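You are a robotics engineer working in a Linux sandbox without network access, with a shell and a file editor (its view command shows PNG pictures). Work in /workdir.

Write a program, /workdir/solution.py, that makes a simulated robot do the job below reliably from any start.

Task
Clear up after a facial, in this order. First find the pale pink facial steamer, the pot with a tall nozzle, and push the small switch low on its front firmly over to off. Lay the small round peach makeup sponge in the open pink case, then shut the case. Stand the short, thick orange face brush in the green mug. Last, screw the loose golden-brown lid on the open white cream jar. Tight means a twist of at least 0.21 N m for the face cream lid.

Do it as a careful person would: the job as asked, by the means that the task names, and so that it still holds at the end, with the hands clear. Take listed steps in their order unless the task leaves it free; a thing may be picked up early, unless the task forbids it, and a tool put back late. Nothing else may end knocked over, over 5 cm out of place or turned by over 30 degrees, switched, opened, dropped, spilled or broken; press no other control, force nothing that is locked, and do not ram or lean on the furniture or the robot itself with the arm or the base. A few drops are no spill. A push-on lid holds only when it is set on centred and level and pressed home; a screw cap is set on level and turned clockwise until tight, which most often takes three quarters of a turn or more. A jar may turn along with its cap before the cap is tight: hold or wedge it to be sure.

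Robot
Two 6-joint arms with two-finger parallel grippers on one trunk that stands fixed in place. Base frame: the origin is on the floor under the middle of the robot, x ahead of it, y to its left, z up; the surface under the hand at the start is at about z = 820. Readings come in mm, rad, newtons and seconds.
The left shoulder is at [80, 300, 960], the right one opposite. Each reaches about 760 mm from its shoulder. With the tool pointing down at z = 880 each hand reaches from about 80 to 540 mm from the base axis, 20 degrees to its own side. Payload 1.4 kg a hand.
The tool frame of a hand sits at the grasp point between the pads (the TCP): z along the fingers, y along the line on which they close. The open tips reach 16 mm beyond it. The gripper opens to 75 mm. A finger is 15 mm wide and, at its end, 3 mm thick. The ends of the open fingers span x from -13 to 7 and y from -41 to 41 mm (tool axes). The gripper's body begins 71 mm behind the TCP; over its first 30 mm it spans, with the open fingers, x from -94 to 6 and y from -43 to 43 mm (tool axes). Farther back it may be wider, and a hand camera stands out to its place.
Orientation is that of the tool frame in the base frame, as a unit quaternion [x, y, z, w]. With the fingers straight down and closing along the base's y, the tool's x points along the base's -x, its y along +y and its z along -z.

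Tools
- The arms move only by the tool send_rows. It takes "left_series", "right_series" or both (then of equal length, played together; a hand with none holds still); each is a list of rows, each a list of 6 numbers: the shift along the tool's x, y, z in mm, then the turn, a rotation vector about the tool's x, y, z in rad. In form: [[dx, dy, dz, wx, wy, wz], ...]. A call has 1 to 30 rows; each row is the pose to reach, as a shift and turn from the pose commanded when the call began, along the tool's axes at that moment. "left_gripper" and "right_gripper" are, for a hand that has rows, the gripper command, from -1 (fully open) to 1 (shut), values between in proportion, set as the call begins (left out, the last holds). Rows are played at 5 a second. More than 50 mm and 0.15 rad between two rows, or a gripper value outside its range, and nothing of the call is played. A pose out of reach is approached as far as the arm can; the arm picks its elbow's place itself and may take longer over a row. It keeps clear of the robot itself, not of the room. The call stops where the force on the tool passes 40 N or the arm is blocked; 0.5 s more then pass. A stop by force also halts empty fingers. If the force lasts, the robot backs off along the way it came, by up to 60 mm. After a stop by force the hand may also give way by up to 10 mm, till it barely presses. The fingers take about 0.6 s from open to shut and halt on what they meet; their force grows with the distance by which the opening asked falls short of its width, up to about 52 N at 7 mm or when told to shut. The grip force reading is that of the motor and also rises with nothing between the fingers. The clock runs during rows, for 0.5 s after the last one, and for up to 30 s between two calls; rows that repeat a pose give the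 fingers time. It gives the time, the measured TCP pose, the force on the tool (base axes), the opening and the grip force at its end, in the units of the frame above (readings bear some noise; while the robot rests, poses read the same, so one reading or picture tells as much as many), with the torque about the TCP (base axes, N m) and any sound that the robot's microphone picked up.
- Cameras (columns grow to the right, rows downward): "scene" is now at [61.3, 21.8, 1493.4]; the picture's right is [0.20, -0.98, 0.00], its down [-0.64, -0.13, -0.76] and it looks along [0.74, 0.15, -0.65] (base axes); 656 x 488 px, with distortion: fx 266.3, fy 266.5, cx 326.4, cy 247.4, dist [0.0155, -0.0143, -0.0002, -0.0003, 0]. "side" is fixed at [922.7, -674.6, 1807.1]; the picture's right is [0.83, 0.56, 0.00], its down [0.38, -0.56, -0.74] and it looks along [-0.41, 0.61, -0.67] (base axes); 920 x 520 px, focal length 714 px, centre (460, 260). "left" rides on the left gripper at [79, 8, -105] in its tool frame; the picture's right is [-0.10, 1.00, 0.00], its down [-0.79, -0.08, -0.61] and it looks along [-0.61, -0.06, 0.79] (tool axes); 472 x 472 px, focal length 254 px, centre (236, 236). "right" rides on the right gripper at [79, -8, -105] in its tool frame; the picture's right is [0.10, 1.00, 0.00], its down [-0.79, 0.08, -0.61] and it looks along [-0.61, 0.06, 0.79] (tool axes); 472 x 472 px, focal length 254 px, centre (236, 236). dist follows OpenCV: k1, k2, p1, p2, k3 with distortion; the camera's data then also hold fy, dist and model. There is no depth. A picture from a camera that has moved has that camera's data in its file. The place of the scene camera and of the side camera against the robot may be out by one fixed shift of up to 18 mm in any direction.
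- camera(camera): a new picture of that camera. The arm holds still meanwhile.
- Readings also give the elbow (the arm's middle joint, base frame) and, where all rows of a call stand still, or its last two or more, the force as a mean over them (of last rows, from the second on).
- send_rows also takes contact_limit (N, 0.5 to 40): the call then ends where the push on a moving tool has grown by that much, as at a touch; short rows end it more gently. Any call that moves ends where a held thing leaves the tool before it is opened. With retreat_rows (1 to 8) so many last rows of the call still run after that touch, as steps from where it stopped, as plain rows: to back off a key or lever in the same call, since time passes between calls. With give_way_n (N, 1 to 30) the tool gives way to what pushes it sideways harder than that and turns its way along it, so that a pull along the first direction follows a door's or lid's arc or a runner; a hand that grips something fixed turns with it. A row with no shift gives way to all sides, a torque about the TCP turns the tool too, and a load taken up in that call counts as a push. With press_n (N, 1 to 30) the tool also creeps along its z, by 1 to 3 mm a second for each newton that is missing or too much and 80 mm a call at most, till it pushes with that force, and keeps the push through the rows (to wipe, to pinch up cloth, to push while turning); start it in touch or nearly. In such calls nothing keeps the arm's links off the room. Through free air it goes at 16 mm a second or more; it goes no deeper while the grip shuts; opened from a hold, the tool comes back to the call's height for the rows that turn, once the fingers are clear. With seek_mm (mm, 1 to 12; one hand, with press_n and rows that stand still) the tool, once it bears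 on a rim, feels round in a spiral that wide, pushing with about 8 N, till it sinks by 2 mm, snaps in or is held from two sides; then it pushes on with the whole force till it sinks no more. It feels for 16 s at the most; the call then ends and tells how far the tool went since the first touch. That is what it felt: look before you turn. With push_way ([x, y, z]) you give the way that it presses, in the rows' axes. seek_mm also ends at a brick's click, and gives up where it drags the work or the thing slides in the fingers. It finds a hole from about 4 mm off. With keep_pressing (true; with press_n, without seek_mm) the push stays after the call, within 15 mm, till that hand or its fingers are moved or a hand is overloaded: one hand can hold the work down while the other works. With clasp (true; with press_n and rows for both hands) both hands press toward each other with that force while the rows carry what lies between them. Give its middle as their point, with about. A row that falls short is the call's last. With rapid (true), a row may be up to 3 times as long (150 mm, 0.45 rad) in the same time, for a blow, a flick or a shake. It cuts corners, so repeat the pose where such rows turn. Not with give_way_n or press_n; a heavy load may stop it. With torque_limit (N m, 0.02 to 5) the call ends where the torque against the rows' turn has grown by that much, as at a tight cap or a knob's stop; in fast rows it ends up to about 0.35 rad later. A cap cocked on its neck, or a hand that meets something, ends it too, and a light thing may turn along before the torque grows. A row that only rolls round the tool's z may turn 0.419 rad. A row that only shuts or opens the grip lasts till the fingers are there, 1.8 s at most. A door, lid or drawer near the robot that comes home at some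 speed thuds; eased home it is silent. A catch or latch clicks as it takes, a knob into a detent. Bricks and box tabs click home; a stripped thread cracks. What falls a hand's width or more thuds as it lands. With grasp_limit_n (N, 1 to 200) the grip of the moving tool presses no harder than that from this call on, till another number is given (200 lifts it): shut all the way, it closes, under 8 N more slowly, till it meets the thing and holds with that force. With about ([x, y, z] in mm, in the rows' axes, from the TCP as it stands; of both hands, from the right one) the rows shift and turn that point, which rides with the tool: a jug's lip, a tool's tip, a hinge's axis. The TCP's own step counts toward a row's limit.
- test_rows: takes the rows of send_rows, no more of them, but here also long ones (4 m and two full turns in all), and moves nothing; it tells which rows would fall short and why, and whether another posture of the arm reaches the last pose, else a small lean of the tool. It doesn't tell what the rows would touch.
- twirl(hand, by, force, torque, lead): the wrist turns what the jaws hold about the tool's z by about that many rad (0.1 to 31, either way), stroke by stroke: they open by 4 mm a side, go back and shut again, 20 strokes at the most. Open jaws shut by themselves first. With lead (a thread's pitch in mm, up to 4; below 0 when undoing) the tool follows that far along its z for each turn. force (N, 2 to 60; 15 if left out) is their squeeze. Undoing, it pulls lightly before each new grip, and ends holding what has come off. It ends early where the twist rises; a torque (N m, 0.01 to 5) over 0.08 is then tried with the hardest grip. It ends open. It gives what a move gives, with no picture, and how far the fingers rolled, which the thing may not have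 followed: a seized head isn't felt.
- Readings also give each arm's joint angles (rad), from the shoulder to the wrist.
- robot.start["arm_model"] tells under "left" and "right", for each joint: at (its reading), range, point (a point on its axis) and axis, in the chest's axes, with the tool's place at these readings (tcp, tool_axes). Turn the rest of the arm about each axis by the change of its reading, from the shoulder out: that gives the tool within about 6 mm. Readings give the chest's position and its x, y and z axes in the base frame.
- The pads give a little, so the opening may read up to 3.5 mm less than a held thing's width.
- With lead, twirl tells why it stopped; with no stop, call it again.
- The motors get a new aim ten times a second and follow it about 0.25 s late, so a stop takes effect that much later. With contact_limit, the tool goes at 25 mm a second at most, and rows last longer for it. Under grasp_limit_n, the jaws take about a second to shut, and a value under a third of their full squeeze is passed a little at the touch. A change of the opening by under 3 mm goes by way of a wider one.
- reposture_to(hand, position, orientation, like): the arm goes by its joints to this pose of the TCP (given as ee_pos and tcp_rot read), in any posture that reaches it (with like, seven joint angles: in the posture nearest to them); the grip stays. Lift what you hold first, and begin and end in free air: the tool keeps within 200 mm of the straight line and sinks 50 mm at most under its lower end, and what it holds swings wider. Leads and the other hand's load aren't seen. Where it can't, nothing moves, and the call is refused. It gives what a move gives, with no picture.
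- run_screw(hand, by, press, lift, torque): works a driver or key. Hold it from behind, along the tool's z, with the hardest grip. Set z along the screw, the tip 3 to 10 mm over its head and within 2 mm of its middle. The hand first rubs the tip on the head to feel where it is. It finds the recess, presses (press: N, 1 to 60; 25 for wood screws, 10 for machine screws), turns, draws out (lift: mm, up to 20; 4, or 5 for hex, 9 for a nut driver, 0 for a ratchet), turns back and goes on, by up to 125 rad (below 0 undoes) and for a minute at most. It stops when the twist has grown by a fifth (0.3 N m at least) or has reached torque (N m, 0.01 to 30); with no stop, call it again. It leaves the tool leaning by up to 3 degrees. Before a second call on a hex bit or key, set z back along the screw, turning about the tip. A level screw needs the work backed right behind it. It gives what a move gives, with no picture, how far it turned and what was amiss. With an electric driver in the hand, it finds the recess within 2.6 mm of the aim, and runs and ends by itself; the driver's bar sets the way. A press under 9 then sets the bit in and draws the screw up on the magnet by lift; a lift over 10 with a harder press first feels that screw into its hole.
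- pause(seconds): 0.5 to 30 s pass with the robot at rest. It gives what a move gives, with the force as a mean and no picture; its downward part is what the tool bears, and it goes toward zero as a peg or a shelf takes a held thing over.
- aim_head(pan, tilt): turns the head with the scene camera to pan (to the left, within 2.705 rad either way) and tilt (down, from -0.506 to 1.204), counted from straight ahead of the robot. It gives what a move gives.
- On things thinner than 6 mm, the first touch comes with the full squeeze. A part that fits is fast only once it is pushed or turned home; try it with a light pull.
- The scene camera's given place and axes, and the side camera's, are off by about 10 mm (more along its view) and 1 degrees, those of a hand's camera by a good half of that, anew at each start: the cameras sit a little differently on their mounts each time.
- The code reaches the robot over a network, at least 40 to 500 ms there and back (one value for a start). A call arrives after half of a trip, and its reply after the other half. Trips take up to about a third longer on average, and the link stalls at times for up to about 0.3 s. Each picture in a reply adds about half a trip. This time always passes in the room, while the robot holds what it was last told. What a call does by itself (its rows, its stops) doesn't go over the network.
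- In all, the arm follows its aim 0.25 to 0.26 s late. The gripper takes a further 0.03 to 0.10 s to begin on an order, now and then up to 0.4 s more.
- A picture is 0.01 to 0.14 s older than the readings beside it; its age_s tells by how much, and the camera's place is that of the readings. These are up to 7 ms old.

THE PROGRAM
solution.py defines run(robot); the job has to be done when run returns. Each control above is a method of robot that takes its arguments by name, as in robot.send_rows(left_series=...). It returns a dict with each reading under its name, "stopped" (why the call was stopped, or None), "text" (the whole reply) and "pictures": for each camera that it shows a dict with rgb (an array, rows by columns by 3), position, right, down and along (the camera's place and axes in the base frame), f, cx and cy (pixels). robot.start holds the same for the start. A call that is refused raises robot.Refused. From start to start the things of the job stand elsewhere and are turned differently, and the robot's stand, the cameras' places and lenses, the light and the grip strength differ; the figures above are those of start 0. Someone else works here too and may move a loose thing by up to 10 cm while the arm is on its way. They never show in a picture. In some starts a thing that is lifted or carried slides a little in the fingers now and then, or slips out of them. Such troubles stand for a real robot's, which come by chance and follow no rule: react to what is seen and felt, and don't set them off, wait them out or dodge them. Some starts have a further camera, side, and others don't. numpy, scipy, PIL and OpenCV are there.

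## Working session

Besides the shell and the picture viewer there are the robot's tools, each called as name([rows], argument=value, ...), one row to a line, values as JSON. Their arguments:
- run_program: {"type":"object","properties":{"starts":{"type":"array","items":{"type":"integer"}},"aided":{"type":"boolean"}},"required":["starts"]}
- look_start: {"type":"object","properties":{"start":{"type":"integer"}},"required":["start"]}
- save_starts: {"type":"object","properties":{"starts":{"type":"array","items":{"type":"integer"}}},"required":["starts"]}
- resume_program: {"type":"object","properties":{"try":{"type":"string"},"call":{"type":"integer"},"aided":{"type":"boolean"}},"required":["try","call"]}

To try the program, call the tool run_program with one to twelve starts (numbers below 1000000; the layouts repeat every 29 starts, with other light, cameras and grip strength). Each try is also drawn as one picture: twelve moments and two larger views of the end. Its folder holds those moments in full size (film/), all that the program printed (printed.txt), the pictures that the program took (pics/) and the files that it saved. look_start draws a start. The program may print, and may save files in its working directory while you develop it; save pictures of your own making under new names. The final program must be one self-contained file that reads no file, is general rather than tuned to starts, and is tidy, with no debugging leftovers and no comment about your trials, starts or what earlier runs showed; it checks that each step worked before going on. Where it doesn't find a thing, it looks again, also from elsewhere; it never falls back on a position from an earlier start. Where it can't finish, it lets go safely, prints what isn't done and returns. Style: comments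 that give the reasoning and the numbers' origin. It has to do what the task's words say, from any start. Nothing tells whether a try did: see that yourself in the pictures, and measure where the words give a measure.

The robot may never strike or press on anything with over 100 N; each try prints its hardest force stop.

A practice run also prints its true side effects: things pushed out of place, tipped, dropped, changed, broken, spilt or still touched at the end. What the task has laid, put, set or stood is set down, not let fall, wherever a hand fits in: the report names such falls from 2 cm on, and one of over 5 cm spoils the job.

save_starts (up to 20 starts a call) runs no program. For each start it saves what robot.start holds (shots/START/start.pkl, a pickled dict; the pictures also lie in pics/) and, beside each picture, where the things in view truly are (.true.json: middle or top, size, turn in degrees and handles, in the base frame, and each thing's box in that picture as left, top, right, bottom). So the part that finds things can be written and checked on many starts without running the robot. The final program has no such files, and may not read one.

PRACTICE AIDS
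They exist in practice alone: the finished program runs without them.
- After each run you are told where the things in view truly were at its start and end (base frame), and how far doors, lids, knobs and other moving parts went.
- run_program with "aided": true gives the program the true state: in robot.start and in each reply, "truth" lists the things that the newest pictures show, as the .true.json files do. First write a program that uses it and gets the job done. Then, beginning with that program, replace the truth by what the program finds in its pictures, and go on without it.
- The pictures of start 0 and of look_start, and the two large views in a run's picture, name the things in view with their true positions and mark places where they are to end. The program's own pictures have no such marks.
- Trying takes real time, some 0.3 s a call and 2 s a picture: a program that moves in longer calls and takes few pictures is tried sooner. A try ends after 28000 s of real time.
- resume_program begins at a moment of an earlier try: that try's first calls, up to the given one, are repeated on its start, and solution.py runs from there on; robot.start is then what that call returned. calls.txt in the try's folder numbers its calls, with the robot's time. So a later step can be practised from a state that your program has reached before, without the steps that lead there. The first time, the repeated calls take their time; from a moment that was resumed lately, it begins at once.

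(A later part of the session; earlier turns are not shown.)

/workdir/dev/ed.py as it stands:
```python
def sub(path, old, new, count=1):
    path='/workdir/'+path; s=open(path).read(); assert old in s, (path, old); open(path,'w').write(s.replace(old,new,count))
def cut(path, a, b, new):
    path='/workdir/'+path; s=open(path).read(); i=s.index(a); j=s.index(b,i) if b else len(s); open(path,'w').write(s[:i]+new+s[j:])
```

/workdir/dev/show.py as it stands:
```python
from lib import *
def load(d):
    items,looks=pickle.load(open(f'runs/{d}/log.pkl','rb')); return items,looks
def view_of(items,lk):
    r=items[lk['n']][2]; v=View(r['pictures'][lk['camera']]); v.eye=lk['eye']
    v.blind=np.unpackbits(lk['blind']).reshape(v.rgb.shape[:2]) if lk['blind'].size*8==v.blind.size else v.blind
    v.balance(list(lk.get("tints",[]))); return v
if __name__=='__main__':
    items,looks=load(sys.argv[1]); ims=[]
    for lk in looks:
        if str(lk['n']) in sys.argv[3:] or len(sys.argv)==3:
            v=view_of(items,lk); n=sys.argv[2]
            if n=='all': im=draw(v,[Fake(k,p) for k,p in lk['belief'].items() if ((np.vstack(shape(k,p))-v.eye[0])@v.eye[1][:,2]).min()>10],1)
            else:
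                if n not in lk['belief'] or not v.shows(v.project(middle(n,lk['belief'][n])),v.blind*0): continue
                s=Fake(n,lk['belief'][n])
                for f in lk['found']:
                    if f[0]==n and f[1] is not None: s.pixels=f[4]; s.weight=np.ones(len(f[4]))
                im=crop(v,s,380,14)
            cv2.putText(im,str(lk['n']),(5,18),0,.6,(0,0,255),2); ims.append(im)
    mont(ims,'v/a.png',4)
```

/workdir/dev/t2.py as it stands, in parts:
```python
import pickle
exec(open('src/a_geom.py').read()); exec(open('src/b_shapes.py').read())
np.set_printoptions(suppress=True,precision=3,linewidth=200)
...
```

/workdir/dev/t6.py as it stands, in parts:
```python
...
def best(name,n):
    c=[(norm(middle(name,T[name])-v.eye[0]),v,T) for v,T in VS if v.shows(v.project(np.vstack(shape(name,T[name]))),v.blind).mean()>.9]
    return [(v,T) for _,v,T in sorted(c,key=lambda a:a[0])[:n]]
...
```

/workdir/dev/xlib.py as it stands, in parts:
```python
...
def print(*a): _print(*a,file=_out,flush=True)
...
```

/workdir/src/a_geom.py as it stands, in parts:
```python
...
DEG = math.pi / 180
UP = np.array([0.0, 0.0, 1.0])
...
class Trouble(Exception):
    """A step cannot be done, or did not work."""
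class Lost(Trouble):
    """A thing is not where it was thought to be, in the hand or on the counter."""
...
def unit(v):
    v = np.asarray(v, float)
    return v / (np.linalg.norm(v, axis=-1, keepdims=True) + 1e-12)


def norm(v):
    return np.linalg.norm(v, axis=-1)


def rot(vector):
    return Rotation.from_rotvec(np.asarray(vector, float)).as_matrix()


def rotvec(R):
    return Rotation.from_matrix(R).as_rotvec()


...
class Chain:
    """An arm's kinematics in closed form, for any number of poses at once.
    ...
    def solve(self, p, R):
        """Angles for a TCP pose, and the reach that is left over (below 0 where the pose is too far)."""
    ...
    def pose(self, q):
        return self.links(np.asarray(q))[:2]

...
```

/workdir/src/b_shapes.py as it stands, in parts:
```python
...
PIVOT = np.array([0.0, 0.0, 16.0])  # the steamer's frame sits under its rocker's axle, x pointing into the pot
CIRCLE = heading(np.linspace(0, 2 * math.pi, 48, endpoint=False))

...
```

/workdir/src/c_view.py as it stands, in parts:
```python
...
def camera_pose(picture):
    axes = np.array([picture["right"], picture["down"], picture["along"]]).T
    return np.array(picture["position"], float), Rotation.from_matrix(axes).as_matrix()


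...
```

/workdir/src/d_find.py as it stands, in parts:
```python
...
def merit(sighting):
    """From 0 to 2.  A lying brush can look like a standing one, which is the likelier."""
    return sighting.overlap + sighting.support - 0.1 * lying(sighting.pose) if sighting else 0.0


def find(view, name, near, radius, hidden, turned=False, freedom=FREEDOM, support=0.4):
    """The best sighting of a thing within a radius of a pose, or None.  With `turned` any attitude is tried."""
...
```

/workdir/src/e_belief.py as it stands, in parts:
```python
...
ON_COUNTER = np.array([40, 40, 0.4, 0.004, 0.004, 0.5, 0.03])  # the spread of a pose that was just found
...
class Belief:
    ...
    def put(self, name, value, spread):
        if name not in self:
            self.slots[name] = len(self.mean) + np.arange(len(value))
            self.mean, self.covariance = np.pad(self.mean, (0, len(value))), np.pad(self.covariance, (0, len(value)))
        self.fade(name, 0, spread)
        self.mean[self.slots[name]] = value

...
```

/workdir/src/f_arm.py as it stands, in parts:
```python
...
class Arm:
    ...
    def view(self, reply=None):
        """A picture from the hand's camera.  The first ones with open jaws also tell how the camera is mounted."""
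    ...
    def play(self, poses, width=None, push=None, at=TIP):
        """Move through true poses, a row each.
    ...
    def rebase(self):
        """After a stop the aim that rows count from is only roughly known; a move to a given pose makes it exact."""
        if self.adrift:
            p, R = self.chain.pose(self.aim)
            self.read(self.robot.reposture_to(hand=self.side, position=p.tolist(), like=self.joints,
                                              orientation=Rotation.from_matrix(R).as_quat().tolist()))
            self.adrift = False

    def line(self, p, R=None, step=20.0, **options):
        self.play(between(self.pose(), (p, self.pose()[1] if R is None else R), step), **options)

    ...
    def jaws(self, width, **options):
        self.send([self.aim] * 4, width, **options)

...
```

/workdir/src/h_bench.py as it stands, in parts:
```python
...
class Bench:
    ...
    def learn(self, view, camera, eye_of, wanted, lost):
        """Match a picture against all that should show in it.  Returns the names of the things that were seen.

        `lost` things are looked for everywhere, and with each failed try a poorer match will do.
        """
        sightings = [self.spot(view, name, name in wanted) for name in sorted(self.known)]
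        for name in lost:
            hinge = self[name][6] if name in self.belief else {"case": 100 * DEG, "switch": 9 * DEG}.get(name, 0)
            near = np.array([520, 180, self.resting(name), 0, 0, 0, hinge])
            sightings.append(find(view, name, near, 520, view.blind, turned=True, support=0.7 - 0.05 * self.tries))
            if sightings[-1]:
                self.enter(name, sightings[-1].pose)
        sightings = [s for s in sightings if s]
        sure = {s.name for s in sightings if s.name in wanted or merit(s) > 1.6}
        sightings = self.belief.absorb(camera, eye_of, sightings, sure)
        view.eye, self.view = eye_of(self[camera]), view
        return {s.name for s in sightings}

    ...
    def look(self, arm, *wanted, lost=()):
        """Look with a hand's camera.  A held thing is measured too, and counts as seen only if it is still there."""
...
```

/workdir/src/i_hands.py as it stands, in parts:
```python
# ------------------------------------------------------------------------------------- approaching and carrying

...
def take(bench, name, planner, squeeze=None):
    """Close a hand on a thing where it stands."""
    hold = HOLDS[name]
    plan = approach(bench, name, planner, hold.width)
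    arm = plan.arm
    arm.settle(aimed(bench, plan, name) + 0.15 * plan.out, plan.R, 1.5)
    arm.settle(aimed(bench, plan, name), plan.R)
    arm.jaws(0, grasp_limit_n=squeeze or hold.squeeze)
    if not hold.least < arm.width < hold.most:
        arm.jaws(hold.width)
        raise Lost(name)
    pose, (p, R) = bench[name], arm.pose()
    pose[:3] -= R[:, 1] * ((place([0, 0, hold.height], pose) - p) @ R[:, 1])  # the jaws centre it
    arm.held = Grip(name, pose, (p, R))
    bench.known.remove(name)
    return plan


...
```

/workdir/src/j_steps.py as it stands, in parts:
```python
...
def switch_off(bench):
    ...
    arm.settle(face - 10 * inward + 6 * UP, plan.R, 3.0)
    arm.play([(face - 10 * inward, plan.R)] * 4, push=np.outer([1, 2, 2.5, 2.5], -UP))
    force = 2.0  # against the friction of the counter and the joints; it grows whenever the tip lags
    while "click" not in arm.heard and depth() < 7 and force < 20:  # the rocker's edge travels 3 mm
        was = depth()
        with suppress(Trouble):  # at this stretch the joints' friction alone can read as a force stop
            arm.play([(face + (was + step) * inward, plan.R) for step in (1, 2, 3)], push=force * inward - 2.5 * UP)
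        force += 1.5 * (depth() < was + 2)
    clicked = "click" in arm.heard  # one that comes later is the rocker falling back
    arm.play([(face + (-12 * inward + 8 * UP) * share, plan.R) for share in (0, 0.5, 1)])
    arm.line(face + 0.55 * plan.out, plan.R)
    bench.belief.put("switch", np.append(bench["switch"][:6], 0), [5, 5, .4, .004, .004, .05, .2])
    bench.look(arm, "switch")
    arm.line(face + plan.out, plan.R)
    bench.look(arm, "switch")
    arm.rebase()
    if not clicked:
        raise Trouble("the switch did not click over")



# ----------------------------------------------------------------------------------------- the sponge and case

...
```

View /workdir/v/a.png

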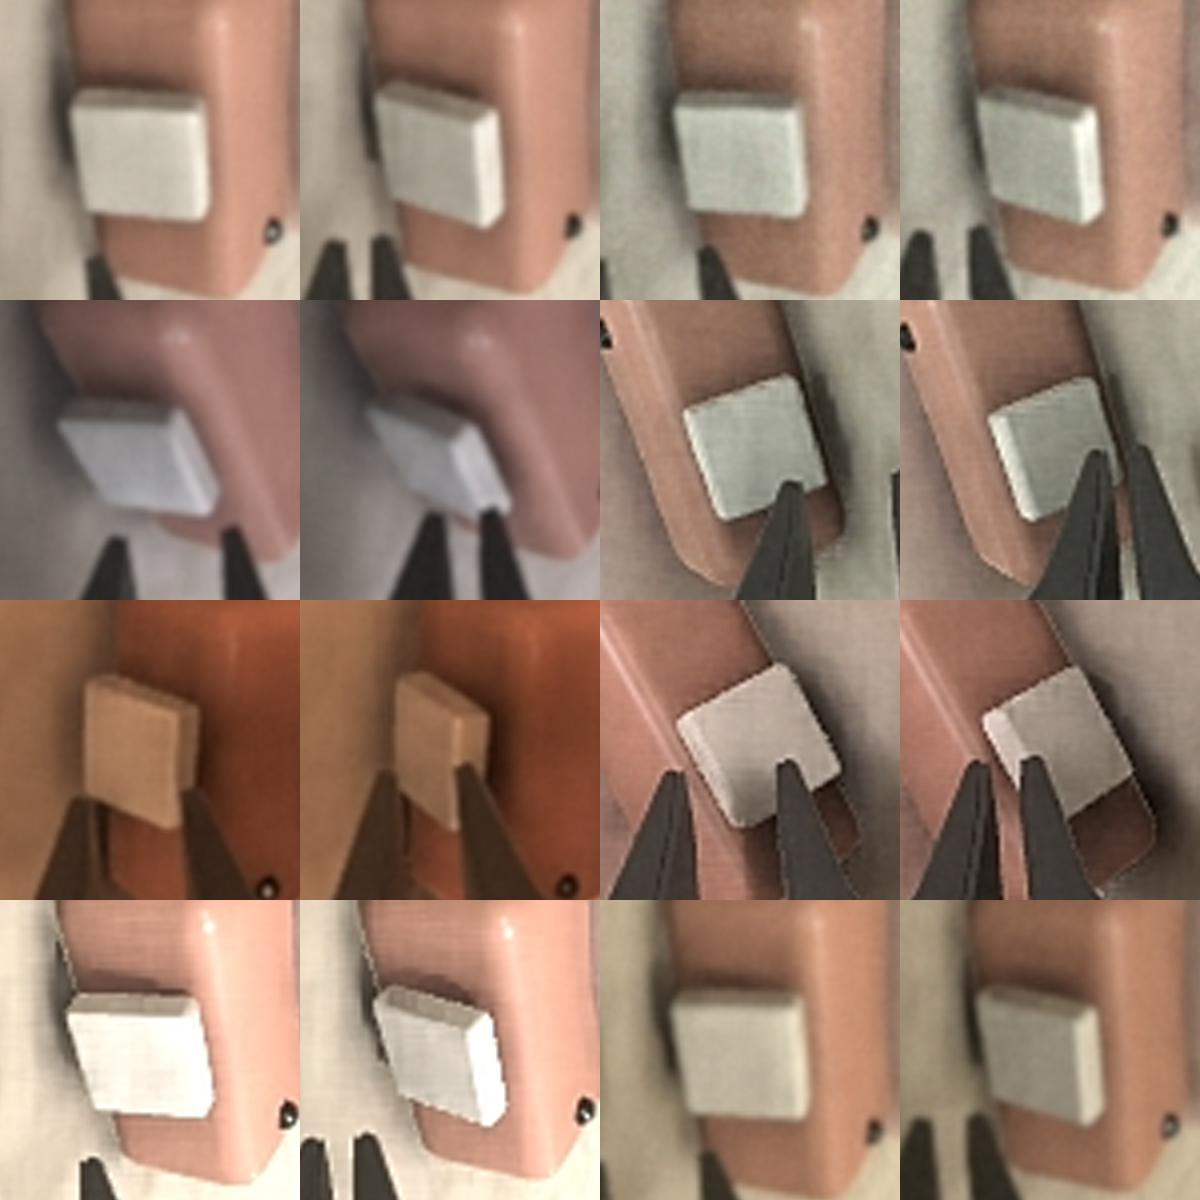

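```bash
cd /workdir && python3 - <<'E'
import sys; sys.path.insert(0,'dev')
from ed import *
cut('src/j_steps.py','    clicked = "click" in arm.heard  # one','# --------------------------------------------------------------------------------','''    clicked = "click" in arm.heard  # one that comes later is the rocker falling back
    arm.play([(face + (-12 * inward + 8 * UP) * share, plan.R) for share in (0, 0.5, 1)])
    arm.line(face + plan.out, plan.R)
    arm.rebase()
    # A picture checks the ear: a fit that starts from the right state stays within 3 degrees of it.
    angle = -ROCKER if clicked else ROCKER
    bench.belief.put("switch", np.append(bench["switch"][:6], angle), ON_COUNTER)
    bench.look(arm, "switch")
    sighting = find(bench.view, "switch", np.append(bench["switch"][:6], angle), 20, bench.view.blind)
    if clicked == bool(sighting and abs(sighting.pose[6] - angle) > 5 * DEG):
        raise Trouble("the switch did not go over to off")


''')
sub('src/b_shapes.py','''CIRCLE = heading''','''ROCKER = 9 * DEG  # it leans back by this much while on, and forward while off
CIRCLE = heading''')
sub('src/h_bench.py','"switch": 9 * DEG}','"switch": ROCKER}')
sub('src/i_hands.py','''    arm.jaws(0, grasp_limit_n=squeeze or hold.squeeze)
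    if not hold.least < arm.width < hold.most:
        arm.jaws(hold.width)
        raise Lost(name)''','''    try:
        arm.jaws(0, grasp_limit_n=squeeze or hold.squeeze)
        if not hold.least < arm.width < hold.most:
            raise Lost(name)
    except Trouble:
        arm.jaws(hold.width)
        raise''')
E
sed -n '/===== stow/,/===== shut/p' runs/022_start22/out.txt | cut -c1-190; cat dev/plan4.py
```

```text
===== stow_sponge #37
#37 travel left [569.9  52.2 895.7] q [-24.  42.  46. -38.  -9. -13.] lean 35
#39 look left ('sponge',) case:0.98/0.76/0.6 sponge:0.98/1.00/0.4
#40 settle 1x [579.9  43.4 865.6] err [ 0.6 -0.8  0.7] [-0.4 -0.4  0.1] F [-7.7  2.9 -0.6]
#41 look left ('sponge',) case:0.98/0.87/0.2 sponge:0.98/1.00/0.1
#44 settle 3x [585.5  38.8 849.1] err [ 1.1  0.8 -0.1] [ 0.1 -0.2  0.1] F [ 4.3 -2.5 -0.6]
#49 settle 5x [588.3  36.5 840.8] err [2.4 0.2 1.5] [-0.1 -0.5  0. ] F [ 5.9 -4.2  0.7]
#51 travel left [570.  -58.5 893. ] q [-29.  25.  20. -30. -37. -54.] lean 49
#53 look left ('case',) sponge:0.90/0.72 case:0.98/0.53/9.0
    held [ 1.5 -0.   7.4] [-35.1   0.6] w 39.7
#54 settle 1x [575.2 -65.9 889.9] err [-1.1 -0.2  0.2] [-0.2 -0.4 -0.1] F [-10.4   5.4  -0.8]
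#55 look left ('case',) sponge:- case:- case:-
    held [ 1.5 -0.   7.4] [-35.1   0.6] w 39.7
#56 travel left [508.6 -21.8 949.3] q [-36.  53.  55. -42.  -0.  -0.] lean 40
#58 look left ('case',) sponge:0.94/0.65 case:0.99/0.97/9.8
    held [ 1.5 -0.   7.4] [-35.1   0.6] w 39.7
#58 travel left [569.5 -57.9 893. ] q [-29.  26.  21. -30. -37. -54.] lean 49
#60 look left ('case',) sponge:- case:- case:-
    held [ 1.5 -0.   7.4] [-35.1   0.6] w 39.7
#61 travel left [517.9 -25.  962.3] q [-31.  43.  34. -20.  -2.  56.] lean 30
#64 look left ('case',) sponge:0.91/0.72 case:0.97/0.73/1.3 switch:0.86/0.77/3.9
    held [ 1.5 -0.   7.4] [-35.1   0.6] w 39.7
#64 travel left [569.  -59.  893.1] q [-29.  26.  21. -30. -37. -54.] lean 49
#67 look left ('case',) sponge:0.88/0.60 case:0.98/0.74/6.6
    held [ 1.5 -0.   7.4] [-35.1   0.6] w 39.7
!!!!! #69 Trouble('the hand met something') ['stow_sponge', 'lay_sponge', 'approach', '_settle2', 'settle']
#69 travel left [583.5  97.3 889.5] q [-21.  44.  52. -43.  -2.  -4.] lean 35
#75 look left ('sponge',) case:0.98/0.79/3.5 sponge:0.98/1.00/3.9 switch:0.93/0.81/4.3
#75 travel left [579.6 100.6 897.7] q [-21.  40.  40. -30.   1.   1.] lean 30
#77 look left ('sponge',) case:0.97/0.67/4.9 sponge:0.94/1.00/0.5 switch:0.95/0.81/0.3
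#78 settle 1x [589.8  96.7 866.8] err [ 0.3 -0.2  0.7] [ 0.2  0.  -0. ] F [-3.4  1.6  0.3]
    DROPPED ['case']
#79 look left ('sponge',) case:0.80/0.40/0.1 sponge:0.97/1.00/0.2 switch:0.94/0.79/0.3
#80 settle 1x [595.5  94.7 850. ] err [ 1.2 -0.  -0.2] [-0.2  0.2  0.4] F [-7.5  2.7 -0.8]
#82 settle 2x [598.4  93.7 841.5] err [ 0.2 -0.5 -0.2] [0.1 0.  0.2] F [ 2.2 -0.5 -1.6]
#84 travel left [573.8 -55.3 890.9] q [-28.  24.  18. -28. -37. -55.] lean 49
#87 look left ('case',) sponge:0.89/0.74 case:- case:0.98/0.61/9.7
    held [-0.8  0.   6. ] [-29.6   0.7] w 38.9
#88 settle 1x [576.8 -64.4 887.8] err [-1.3 -0.5  0.1] [-0.2 -0.4  0.1] F [-9.6  5.7  0. ]
#89 look left ('case',) sponge:0.79/0.41 case:- case:-
    held [-3.5 -1.6  3.8] [-29.6   0.7] w 38.9
#90 travel left [509.7 -21.1 949. ] q [-38.  54.  57. -43.   2. -28.] lean 40
#92 look left ('case',) sponge:0.94/0.78 case:0.98/0.71/9.9
    held [-1.3  0.5  5.8] [-29.6   0.7] w 38.9
#92 travel left [571.3 -55.8 890.3] q [-28.  25.  21. -30. -37. -54.] lean 49
#94 look left ('case',) sponge:0.88/0.57 case:0.98/0.72/6.4
    held [-1.3  0.5  5.8] [-29.6   0.7] w 38.9
#97 settle 3x [574.3 -61.4 887.2] err [-1.3  0.7 -0.7] [ 0.3  0.4 -0.2] F [-3.   1.3 -1.8]
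#98 look left ('case',) sponge:0.88/0.54 case:0.97/0.64/7.2
    held [-1.3  0.5  5.8] [-29.6   0.7] w 38.9
#100 look left ('case',) sponge:0.88/0.48 case:0.98/0.69/6.7
    held [-1.3  0.5  5.8] [-29.6   0.7] w 38.9
#100 travel left [577.1 -59.1 890.8] q [-27.  27.  27. -38. -42. -53.] lean 55
#102 look left ('case',) sponge:0.93/0.60 case:0.97/0.67/1.0
    held [-1.3  0.5  5.8] [-29.6   0.7] w 38.9
#105 settle 3x [576.2 -58.7 887.7] err [ 1.1 -0.3 -1.4] [-0.   0.1 -0.1] F [-8.3  3.9 -0.9]
#106 look left ('case',) sponge:0.95/0.68 case:0.97/0.72/0.5
    held [-1.3  0.5  5.8] [-29.6   0.7] w 38.9
#108 settle 2x [576.6 -58.4 875.3] err [-0.2 -0.5  0.8] [-0.2 -0.3 -0.2] F [ 9.2 -3.6 -0.4]
#113 settle 5x [576.6 -58.4 859.8] err [-0.3 -0.6  1.5] [-0.  -0.1 -0. ] F [ 4.6 -2.  -1.1]
#115 travel left [509.4 -16.2 949.1] q [-38.  55.  59. -44.   2. -28.] lean 40
#117 look left ('case',) case:0.87/0.81/1.0
    sponge_inside -> True
===== shut_case #117
from plan3 import *
def sponge_plans(b):
    level=orientations(np.arange(0,56,5)); w=np.array([400,0.]); plans=[]
    p=plan_pick(b,'sponge',level,plan_sponge_drop); o=' direct '+show(p)
    if p.cost>4.5:
        p=plan_pick(b,'sponge',orientations(np.arange(-40, 56, 5), np.arange(-16, 17, 8), 6),lambda *a: plan_set_down(*a,w)); o+=' relay '+show(p)
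        if p.cost<np.inf:
            g=Grip('sponge',b['sponge'],(p.p,p.R)); q=plan_set_down(b,p.arm,g,w); at=q.p+q.R@g.point(0); b.enter('sponge',standing(*at[:2])); plans+=[(p,72),(q,72)]
            p=plan_pick(b,'sponge',level,plan_sponge_drop); o+=f' at {at[:2].round()} then '+show(p)
    if p.cost<np.inf:
        g=Grip('sponge',b['sponge'],(p.p,p.R)); q=plan_sponge_drop(b,p.arm,g); plans+=[(p,72),(q,58)]
        o+=f" drop {show(q)} h{(q.p+q.R@g.point(14))[2]-TABLE:.0f} tilt {math.degrees(math.acos((q.R@g.axis())[2].clip(-1,1))):.0f}"
    return o,plans
if __name__=='__main__':
  for i in (map(int,sys.argv[1:]) if sys.argv[1:] else range(29)):
    b=bench_of(i); t=time.time()
    o=f"{i:2d} case {b['case'][:2].round()} {math.degrees(b['case'][5]):.0f}"+sponge_plans(b)[0]
    b.known.discard('sponge'); o+=' shut '+show(plan_shut(b))
    print(o,f'{time.time()-t:.0f}s',flush=True)
```

```bash
cd /workdir && python3 dev/show.py 022_start22 all 53 55 58 60 67 87 94 106; cat dev/plan3.py | head -20; python3 dev/plan4.py
```

```text
from plan1 import *
def bench_of(i):
    st=pickle.load(open(f'shots/{i}/start.pkl','rb')); b=Bench(Rob(st)); T=start_truth(i)
    for n in T: b.enter(n,T[n])
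    b.parked={b.arms[1]}; b.front=lambda: T['switch'][0]-412
    return b
def show(p):
    if p.cost==np.inf: return 'INF'
    q=np.degrees(p.arm.chain.solve(p.p,p.R)[0]).round()
    return f"{p.cost:.1f}{p.arm.side[0]} l{math.degrees(math.acos(-p.R[2,2])):.0f} r{q[5]:.0f}"
if __name__=='__main__':
  for i in range(29):
    b=bench_of(i); o=f'{i:2d}'
    p=plan_switch(b,8.3); o+=' sw '+show(p)
    if p.cost<np.inf: o+=f" az {math.degrees(math.atan2(p.R[1,2],p.R[0,2])):.0f} gap {clearance(p.arm,p.p[None],p.R[None],3.5,b.obstacles('switch'),floor=0)[0]:.0f} floor {clearance(p.arm,p.p[None],p.R[None],3.5,[])[0]:.1f}"
    print(o,flush=True)
 0 case [ 507. -102.] -140 direct 0.2l l40 r-21 drop 0.2l l36 r-7 h18 tilt 4 shut 1.2r l35 r26 1s
 1 case [ 669. -133.] 63 direct INF relay 2.3l l50 r-25 at [455. -90.] then 5.7r l30 r2 drop 5.4r l41 r-33 h47 tilt 30 shut 1.1r l43 r33 6s
 2 case [ 480. -116.] 171 direct 0.8l l45 r-20 drop 0.8l l42 r-43 h26 tilt 3 shut 1.0r l34 r-14 2s
 3 case [ 452. -202.] -156 direct 0.7l l40 r-16 drop 0.7l l42 r-7 h26 tilt 2 shut 1.1r l35 r24 2s
 4 case [423. -95.] -151 direct 0.1l l35 r-1 drop 0.1l l36 r-12 h18 tilt 1 shut 1.1r l23 r11 1s
 5 case [485.  55.] -171 direct 0.3l l35 r-8 drop 0.2l l36 r-51 h18 tilt 1 shut 1.1r l38 r-23 1s
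 6 case [421. -46.] -163 direct 0.2l l35 r-8 drop 0.2l l36 r-25 h18 tilt 1 shut 1.1r l31 r-5 1s
 7 case [474. -99.] -147 direct 0.3l l40 r-21 drop 0.2l l36 r-15 h18 tilt 4 shut 1.3r l42 r23 1s
 8 case [430.  -5.] -154 direct 0.6l l45 r26 drop 0.4l l36 r-20 h18 tilt 9 shut 1.1r l29 r-2 1s
 9 case [ 373. -110.] -97 direct 0.3l l40 r-21 drop 0.3l l36 r42 h18 tilt 4 shut 1.7r l49 r74 1s
10 case [ 464. -162.] 139 direct 1.1r l35 r3 drop 0.6r l18 r31 h20 tilt 17 shut 1.0r l34 r-42 2s
11 case [ 371. -161.] 52 direct 1.1r l35 r-3 drop 0.8r l18 r-65 h20 tilt 17 shut 0.8l l31 r-59 4s
12 case [ 531. -162.] -169 direct 1.8l l45 r-20 drop 1.7l l54 r-19 h34 tilt 9 shut 1.1r l29 r5 2s
13 case [399.  -7.] 13 direct 0.7r l45 r8 drop 0.4r l36 r62 h18 tilt 9 shut 0.7l l30 r44 2s
14 case [ 406. -160.] -37 direct 0.5r l40 r-12 drop 0.2r l36 r28 h18 tilt 4 shut 0.8l l42 r8 3s
15 case [445. -91.] -79 direct 0.3l l35 r2 drop 0.3l l36 r56 h18 tilt 1 shut 1.8l l55 r-45 1s
16 case [ 544. -143.] -39 direct 0.6r l45 r-1 drop 0.2r l36 r31 h18 tilt 9 shut 1.4l l60 r15 1s
17 case [427. -85.] -81 direct 0.4l l35 r-4 drop 0.3l l36 r57 h18 tilt 1 shut 1.7l l48 r-47 1s
18 case [ 516. -146.] -121 direct 0.6r l45 r-1 drop 0.3r l36 r-49 h18 tilt 9 shut 1.9r l49 r44 1s
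19 case [ 538. -119.] -131 direct 0.6l l45 r-20 drop 0.6l l42 r1 h26 tilt 3 shut 1.6r l56 r37 1s
20 case [ 436. -146.] 149 direct 1.5r l40 r-1 drop 0.9r l18 r37 h20 tilt 22 shut 1.0r l30 r-35 2s
21 case [608. -79.] -140 direct 1.7l l45 r-20 drop 1.6l l54 r-4 h34 tilt 9 shut 2.0r l56 r14 2s
22 case [589. -67.] 154 direct 4.1l l45 r-20 drop 4.0l l55 r-42 h35 tilt 13 shut 1.1r l34 r-35 4s
23 case [441. -21.] 26 direct 1.5r l50 r24 drop 0.8r l42 r82 h26 tilt 8 shut 0.7l l34 r51 1s
24 case [372.  31.] 20 direct 0.4l l30 r-3 drop 0.3l l18 r-29 h19 tilt 12 shut 0.7l l31 r45 1s
25 case [404.  43.] 167 direct 0.3l l35 r2 drop 0.3l l36 r-68 h18 tilt 1 shut 1.0r l30 r-48 1s
26 case [402. -30.] -164 direct 0.2l l35 r-2 drop 0.2l l36 r-25 h18 tilt 1 shut 1.0r l31 r-8 1s
27 case [514.  30.] 6 direct INF relay 3.6l l36 r101 at [405. -90.] then 0.7l l20 r-1 drop 0.7l l21 r-48 h27 tilt 10 shut 0.7l l34 r25 5s
28 case [ 610. -125.] 28 direct 5.2r l50 r-7 relay 1.4l l50 r25 at [455. -30.] then 2.6r l20 r-4 drop 2.3r l27 r-78 h36 tilt 20 shut 1.1l l60 r44 7s
```

View /workdir/v/a.png

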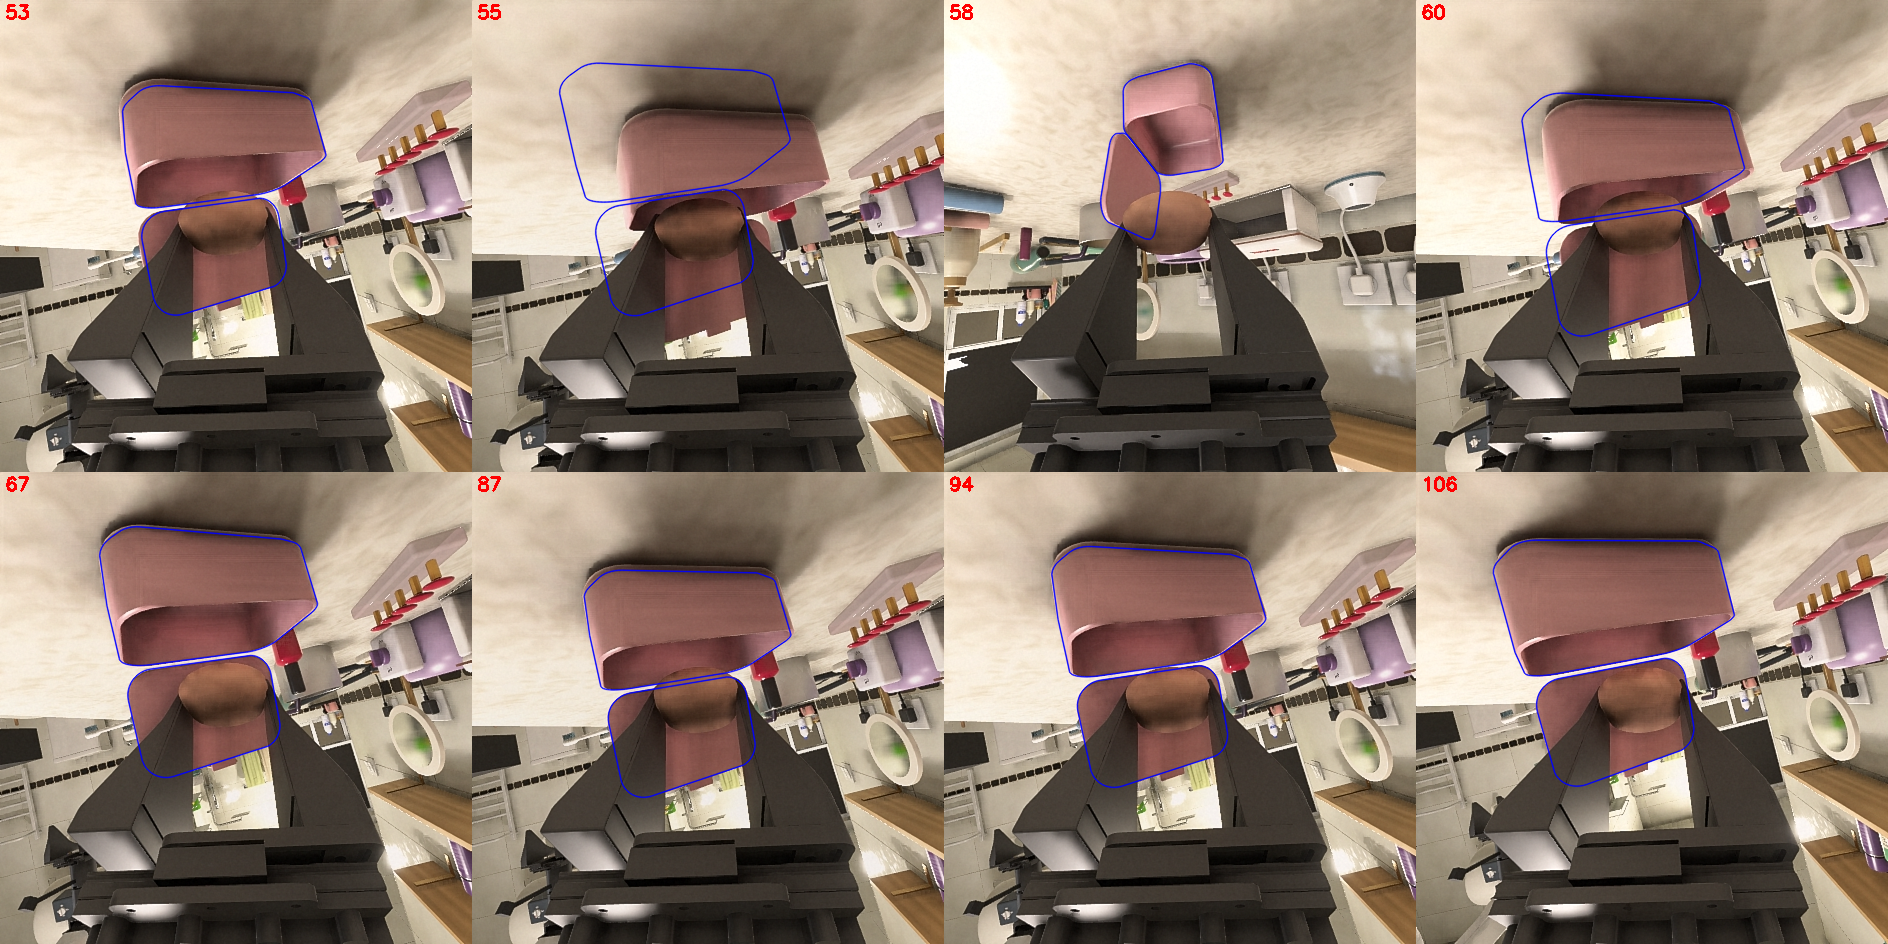

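```bash
cd /workdir && cat > dev/d4.py <<'E'
from show import *
items,looks=load(sys.argv[1]); st=items[0][2]; side=sys.argv[2]
ch=Chain(st['arm_model'][side],np.array(st['chest position']))
L={l['n']:l for l in looks}
for n in range(int(sys.argv[3]),int(sys.argv[4])+1):
    nm,k,r=items[n]
    if side+'_ee_pos' in r:
        R=Rotation.from_quat(r[side+'_tcp_rot']).as_matrix(); q=ch.solve(np.array(r[side+'_ee_pos']),R)[0]
        print(n,nm,np.round(r[side+'_ee_pos']),'q',np.degrees(q).round(1),'j',np.degrees(r[side+'_joint angles']).round(1),r['stopped'],'F',r[side+'_wrist_force'])
    if n in L and L[n]['camera']==side:
        p,A=camera_pose(r['pictures'][side]); e=L[n]['eye']
        T={t['name']:t for t in r.get('truth',[]) if 'centre' in t}
        print(n,'  eye-read',(e[0]-p).round(1),np.degrees(rotvec(e[1]@A.T)).round(1),'case',L[n]['belief']['case'][:3].round(1),np.degrees(L[n]['belief']['case'][3:]).round(1),T.get('travel soap case',{}).get('centre'))
E
python3 dev/d4.py 022_start22 left 39 69
```

```text
39   eye-read [-6.1 13.5 -6.7] [ 2.   3.8 -0.5] case [571.  -63.1 819.8] [  0.1  -0.1 153.7 100. ] [589.0, -67.0, 838.0]
40 send_rows [598.  30. 880.] q [-25.1  37.2  43.5 -46.1  -8.5 -11.3] j [ 25.1  52.9   0.   57.2  30.2  81.5 -11.2] None F [-7.7, 2.9, -0.6]
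41   eye-read [-5.9 12.8 -5.8] [ 2.   3.7 -0.7] case [571.2 -63.2 819.7] [  0.2  -0.2 153.7 100.1] [589.0, -67.0, 838.0]
42 send_rows [605.  26. 861.] q [-25.2  33.4  40.7 -46.8  -8.6 -11.3] j [ 25.2  56.6   0.   54.3  29.5  81.4 -11.3] None F [-1.4, 1.7, 0.5]
43 send_rows [601.  28. 858.] q [-25.3  33.5  41.1 -46.   -8.2 -11.3] j [ 25.3  56.6   0.   54.7  30.2  81.8 -11.3] None F [5.8, -2.9, 0.0]
44 send_rows [604.  28. 861.] q [-25.1  33.7  41.  -46.4  -8.3 -11.5] j [ 25.1  56.5   0.   54.5  30.1  81.7 -11.5] None F [4.3, -2.5, -0.6]
45 send_rows [608.  24. 857.] q [-25.3  32.3  39.7 -47.2  -8.3 -11.2] j [ 25.3  57.7   0.   53.3  29.2  81.7 -11.3] None F [-6.7, 3.1, 0.4]
46 send_rows [606.  25. 849.] q [-25.3  31.8  40.2 -47.3  -8.6 -11.4] j [ 25.3  58.1   0.   54.1  28.9  81.5 -11.4] None F [4.7, -1.2, 1.7]
47 send_rows [604.  26. 850.] q [-25.3  32.1  40.  -46.4  -8.5 -11.4] j [ 25.3  57.9   0.   53.8  29.9  81.5 -11.3] None F [4.8, -0.9, -0.9]
48 send_rows [603.  25. 851.] q [-25.4  32.1  40.  -46.2  -8.2 -11.3] j [ 25.4  57.9   0.   53.7  30.   81.7 -11.3] None F [2.1, -0.8, -1.5]
49 send_rows [608.  25. 854.] q [-25.2  32.2  40.  -47.2  -8.3 -11.4] j [ 25.2  57.8   0.   53.8  29.   81.7 -11.3] None F [5.9, -4.2, 0.7]
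50 send_rows [607.  25. 854.] q [-25.3  32.5  40.5 -47.5  -8.3 -11.4] j [ 25.2  57.7   0.   53.9  29.   81.7 -11.3] None F [2.2, -0.8, -0.6]
51 send_rows [599.  30. 879.] q [-25.1  36.3  41.8 -44.9  -8.3 -11.4] j [ 25.1  53.7   0.   55.5  31.5  81.7 -11.4] None F [6.3, -2.9, 0.2]
52 send_rows [582. -66. 901.] q [-28.7  25.1  19.7 -33.6 -36.2 -52.6] j [ 28.7  65.2   0.   32.9  43.   53.7 -52.7] None F [-8.0, 4.3, -0.1]
53   eye-read [ -6.2   5.7 -10.4] [ 2.1  3.8 -0.3] case [576.4 -70.6 819.7] [  0.1  -0.2 154.8  99.8] [589.0, -67.0, 838.0]
54 send_rows [586. -77. 904.] q [-29.3  20.7  11.  -30.7 -36.5 -52.8] j [ 29.3  69.5   0.   24.4  45.6  53.5 -52.8] None F [-10.4, 5.4, -0.8]
55   eye-read [-4.4  5.1 -9.9] [ 2.   3.5 -0.4] case [576.4 -70.6 819.7] [  0.1  -0.2 154.8  99.8] [589.0, -67.0, 838.0]
56 send_rows [577. -67. 888.] q [-29.   21.8  15.1 -29.7 -36.6 -53.4] j [ 29.   68.1   0.   29.2  46.2  53.3 -53.4] None F [13.3, -6.5, 0.0]
57 send_rows [522. -36. 963.] q [-35.9  52.8  54.3 -46.7  -0.2   0.8] j [36.  37.2  0.  68.1 29.5 89.9  0.9] None F [5.5, -4.0, 1.0]
58   eye-read [-4.2 15.3 -7.6] [ 2.7  3.5 -0.4] case [570.8 -62.6 819.8] [  0.2  -0.2 153.7  99.9] [589.0, -67.0, 838.0]
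59 send_rows [581. -67. 890.] q [-28.9  24.7  21.  -34.7 -36.1 -53.1] j [ 28.9  65.5   0.   34.4  41.8  53.9 -53.1] None F [9.3, -4.1, 0.6]
60   eye-read [ -6.    5.4 -10. ] [ 1.8  3.9 -0.3] case [570.8 -62.6 819.8] [  0.2  -0.2 153.7  99.9] [589.0, -67.0, 838.0]
61 send_rows [587. -69. 928.] q [-28.8  26.3  17.4 -32.9 -36.2 -53.4] j [ 28.8  63.9   0.   30.7  43.6  53.8 -53.5] None F [-8.1, 3.5, -1.7]
62 send_rows [ 532.  -40. 1005.] q [-30.8  36.5  14.  -14.6  -7.7  38.6] j [30.8 53.5  0.  27.9 61.6 82.3 38.6] None F [-10.9, 5.8, -3.2]
63 send_rows [533. -38. 974.] q [-31.3  42.   31.1 -23.8  -2.2  56.9] j [31.2 48.   0.  44.9 52.4 87.8 56.9] None F [10.4, -5.4, 3.5]
64   eye-read [ -9.9  12.5 -11. ] [ 3.   3.4 -0.1] case [570.2 -63.7 819.8] [  0.2  -0.1 152.9  99.5] [589.0, -67.0, 838.0]
65 send_rows [558. -49. 977.] q [-29.   32.5  15.4 -22.9 -31.3 -37.6] j [ 29.   57.4   0.   29.5  53.2  58.6 -37.7] None F [-10.7, 4.7, -2.7]
66 send_rows [584. -69. 911.] q [-28.9  25.7  19.6 -34.4 -36.3 -52.9] j [ 28.9  64.2   0.   33.5  41.7  53.8 -52.9] None F [1.7, -0.4, 1.5]
67   eye-read [ -6.4   4.4 -10.8] [ 2.   3.8 -0.7] case [574.8 -68.5 819.8] [  0.3  -0.1 153.   99.6] [589.0, -67.0, 838.0]
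68 send_rows [591. -75. 914.] q [-28.9  21.7  11.5 -31.6 -36.6 -52.5] j [ 29.   68.5   0.   24.8  44.9  53.5 -52.5] None F [-7.5, 5.1, 0.2]
69 send_rows [582. -70. 888.] q [-29.   20.2  12.4 -29.8 -36.3 -52.4] j [ 29.   70.    0.   25.7  46.6  53.6 -52.4] None F [-21.1, 11.7, -3.9]
```

```bash
cd /workdir && cat > dev/d5.py <<'E'
from show import *
items,looks=load(sys.argv[1]); side=sys.argv[2]
def pic(n): return items[n][2]['pictures'][side]
def rel(a,b):
    A,B=pic(a),pic(b); s=cv2.SIFT_create()
    m=np.zeros((472,472),np.uint8); m[250:420,385:]=1; m[250:330,:70]=1
    k1,d1=s.detectAndCompute(cv2.cvtColor(A['rgb'],cv2.COLOR_RGB2GRAY),m); k2,d2=s.detectAndCompute(cv2.cvtColor(B['rgb'],cv2.COLOR_RGB2GRAY),None)
    M=[x for x,y in cv2.BFMatcher().knnMatch(d1,d2,2) if x.distance<.7*y.distance]
    f=lambda P,pt: unit([(pt[0]-P['cx'])/P['f'],(pt[1]-P['cy'])/P['f'],1])
    u=np.array([camera_pose(A)[1]@f(A,k1[x.queryIdx].pt) for x in M]); v=np.array([camera_pose(B)[1]@f(B,k2[x.trainIdx].pt) for x in M])
    k=np.ones(len(u),bool)
    for _ in range(5):
        R=Rotation.align_vectors(u[k],v[k])[0]; e=norm(R.apply(v)-u); k=e<max(np.median(e)*2,.005)
    print(a,b,len(M),'unread turn',np.degrees(R.as_rotvec()).round(1),'read turn',np.degrees(rotvec(camera_pose(B)[1]@camera_pose(A)[1].T)).round(1),'res',np.degrees(np.median(e)).round(2),B.get('age_s'))
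for b in sys.argv[4:]: rel(int(sys.argv[3]),int(b))
E
python3 dev/d5.py 022_start22 left 53 55 60 67 87 89 94 98 100 102 106; python3 - <<'E'
import pickle
items,looks=pickle.load(open('/workdir/runs/022_start22/log.pkl','rb'))
for n in (52,54,59,68,69):
    r=items[n][2]; print(n,[(t['name'],t.get('centre'),t.get('now'),t.get('tilt')) for t in r.get('truth',[]) if 'case' in t['name']], r['left_ft_torque'])
print(items[54][2]['text'][:900])
E
```

```text
53 55 28 unread turn [ 2.3  2.5 -0.2] read turn [-0.7 -1.  -0.7] res 0.3 0.096
53 60 36 unread turn [ 0.7 -0.3  0.1] read turn [ 0.4  0.2 -0.3] res 0.16 0.086
53 67 35 unread turn [-0.2 -0.2 -0.1] read turn [-0.8 -1.6 -0.2] res 0.17 0.096
53 87 41 unread turn [0.2 0.1 0.2] read turn [-0.  -1.1 -0.9] res 0.16 0.083
53 89 30 unread turn [ 1.1  0.8 -0.2] read turn [-0.2 -0.1 -0.8] res 0.16 0.085
53 94 39 unread turn [-0.1 -0.  -0.1] read turn [-0.2 -1.4 -0.3] res 0.1 0.111
53 98 39 unread turn [ 0.2  0.  -0.1] read turn [-0.  -1.  -0.8] res 0.13 0.108
53 100 37 unread turn [-0.3 -0.5 -0.4] read turn [-0.3 -1.  -0.5] res 0.15 0.087
53 102 19 unread turn [ 0.7  0.4 -0. ] read turn [-5.8 -0.9 -1.8] res 0.15 0.114
53 106 31 unread turn [ 0.8 -0.   0.4] read turn [-6.1 -0.9 -2.2] res 0.47 0.087
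52 [('travel soap case', None, None, None), ('travel soap case lid', [571.0, -103.0, 892.0], 100.0, None), ('travel soap case', [589.0, -67.0, 838.0], None, 0)] [0.03, 0.03, 0.05]
54 [('travel soap case', None, None, None), ('travel soap case lid', [571.0, -103.0, 892.0], 100.0, None), ('travel soap case', [589.0, -67.0, 838.0], None, 0)] [-0.03, -0.12, 0.02]
59 [('travel soap case', None, None, None), ('travel soap case lid', [571.0, -103.0, 892.0], 100.0, None), ('travel soap case', [589.0, -67.0, 838.0], None, 0)] [0.07, 0.12, 0.02]
68 [('travel soap case', None, None, None), ('travel soap case lid', [571.0, -103.0, 892.0], 100.0, None), ('travel soap case', [589.0, -67.0, 838.0], None, 0)] [0.0, -0.1, 0.08]
69 [('travel soap case', None, None, None), ('travel soap case lid', [571.0, -103.0, 892.0], 100.0, None), ('travel soap case', [589.0, -67.0, 838.0], None, 0)] [-0.1, -0.07, -0.04]
clock: 117.3
left_ee_pos: [586.5, -76.9, 904.5]
left_tcp_rot: [0.667, 0.601, -0.221, 0.381]
left_wrist_force: [-10.4, 5.4, -0.8]
left_mean force: [-6.5, 3.66, -0.05]
left_ft_torque: [-0.03, -0.12, 0.02]
left_width: 39.7
left_finger_force: 1.9
left_joint angles: [0.511, 1.213, 0.0, 0.426, 0.796, 0.934, -0.922]
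left_elbow: [293.1, 169.1, 1053.0]
right_ee_pos: [82.8, -553.6, 1031.2]
right_tcp_rot: [0.676, 0.729, -0.072, 0.076]
right_wrist_force: [0.0, -0.7, 0.5]
right_mean force: [0.45, -0.61, 0.22]
right_ft_torque: [-0.04, 0.01, 0.01]
right_width: 75.1
right_finger_force: 0.0
right_joint angles: [-1.48, -0.072, 0.0, 1.674, 1.33, 1.574, 0.014]
right_elbow: [60.0, -301.1, 1223.0]
left joints allow a turn about the tool's z of: [1.047, 0.0]
chest position: [0.1, -0.1, 960.0]
chest axes: [[1.0, 0.0, 0.0], [0.0, 1.0, 0.0], [0.0, 0.0, 1.0]]
head pan, tilt: [0.0, 0.749]
```

```bash
cd /workdir && cat > dev/d6.py <<'E'
from show import *
items,looks=load('022_start22'); L={l['n']:l for l in looks}
for n,w in ((53,[0,0,0]),(55,[2.3,2.5,-.2]),(60,[.7,-.3,.1]),(67,[-.2,-.2,-.1]),(89,[1.1,.8,-.2])):
    v=view_of(items,L[n]); p,A=camera_pose(items[n][2]['pictures']['left']); p0,A0=camera_pose(items[53][2]['pictures']['left']); e=L[53]['eye']
    v.eye=(p+e[0]-p0, rot(np.array(w)*DEG)@e[1]@A0.T@A); best=None
    for dz in (-10,0,10,20,30):
        g=L[53]['belief']['case'].copy(); g[2]+=dz
        s=find(v,'case',g,60,v.blind,freedom=np.array([30,30,30,.003,.003,.01,.01]),support=.2)
        if merit(s)>merit(best): best=s
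    print(n,best and (best.pose[:3]-L[53]['belief']['case'][:3],best.overlap,best.support))
m=items[0][2]['arm_model']['left']; print(np.degrees(m['range']).round(1))
print(items[0][2]['truth'][:0],[ (t['name'],t.get('centre')) for t in items[52][2]['truth']])
E
python3 dev/d6.py; ls runs/022_start22/film
```

```text
53 (array([-0.64,  2.67, -0.14]), 0.9724263548851013, np.float64(0.6659105200773913))
55 (array([11.74, -4.05, 15.46]), 0.9482291340827942, np.float64(0.47492813847815535))
60 (array([ 0.49,  4.46, -1.21]), 0.9663962125778198, np.float64(0.5899384150850824))
67 (array([-0.7 ,  1.95,  0.57]), 0.980380654335022, np.float64(0.7616859756485045))
89 (array([ 7.08, -5.19,  4.96]), 0.9667718410491943, np.float64(0.43007315148425523))
[[-148.  173.]
 [ -88.  118.]
 [   0.    0.]
 [   2.  175.]
 [ -88.   88.]
 [   2.  178.]
 [-118.  118.]]
[] [('steamer switch', [726.0, 165.0, 836.0]), ('makeup sponge', [582.0, -60.0, 880.0]), ('travel soap case', None), ('travel soap case lid', [571.0, -103.0, 892.0]), ('silicone face brush', [475.0, 311.0, 879.0]), ('mint mug', None), ('face cream jar', [421.0, 180.0, 843.0]), ('travel soap case', [589.0, -67.0, 838.0]), ('nail polish cap', [650.0, -200.0, 858.0]), ('nail polish bottle', [650.0, -200.0, 837.0]), ('gel nail tip', [740.0, -107.0, 849.0]), ('gel nail tip', [740.0, -126.0, 849.0]), ('gel nail tip', [740.0, -145.0, 849.0]), ('face cream lid', [470.0, 90.0, 826.0]), ('nail tip stand', [740.0, -145.0, 833.0]), ('gel nail tip', [740.0, -164.0, 849.0])]
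00_0s.png
01_20s.png
02_43s.png
03_64s.png
04_95s.png
05_124s.png
06_161s.png
07_202s.png
08_254s.png
09_299s.png
10_370s.png
11_441s.png
```

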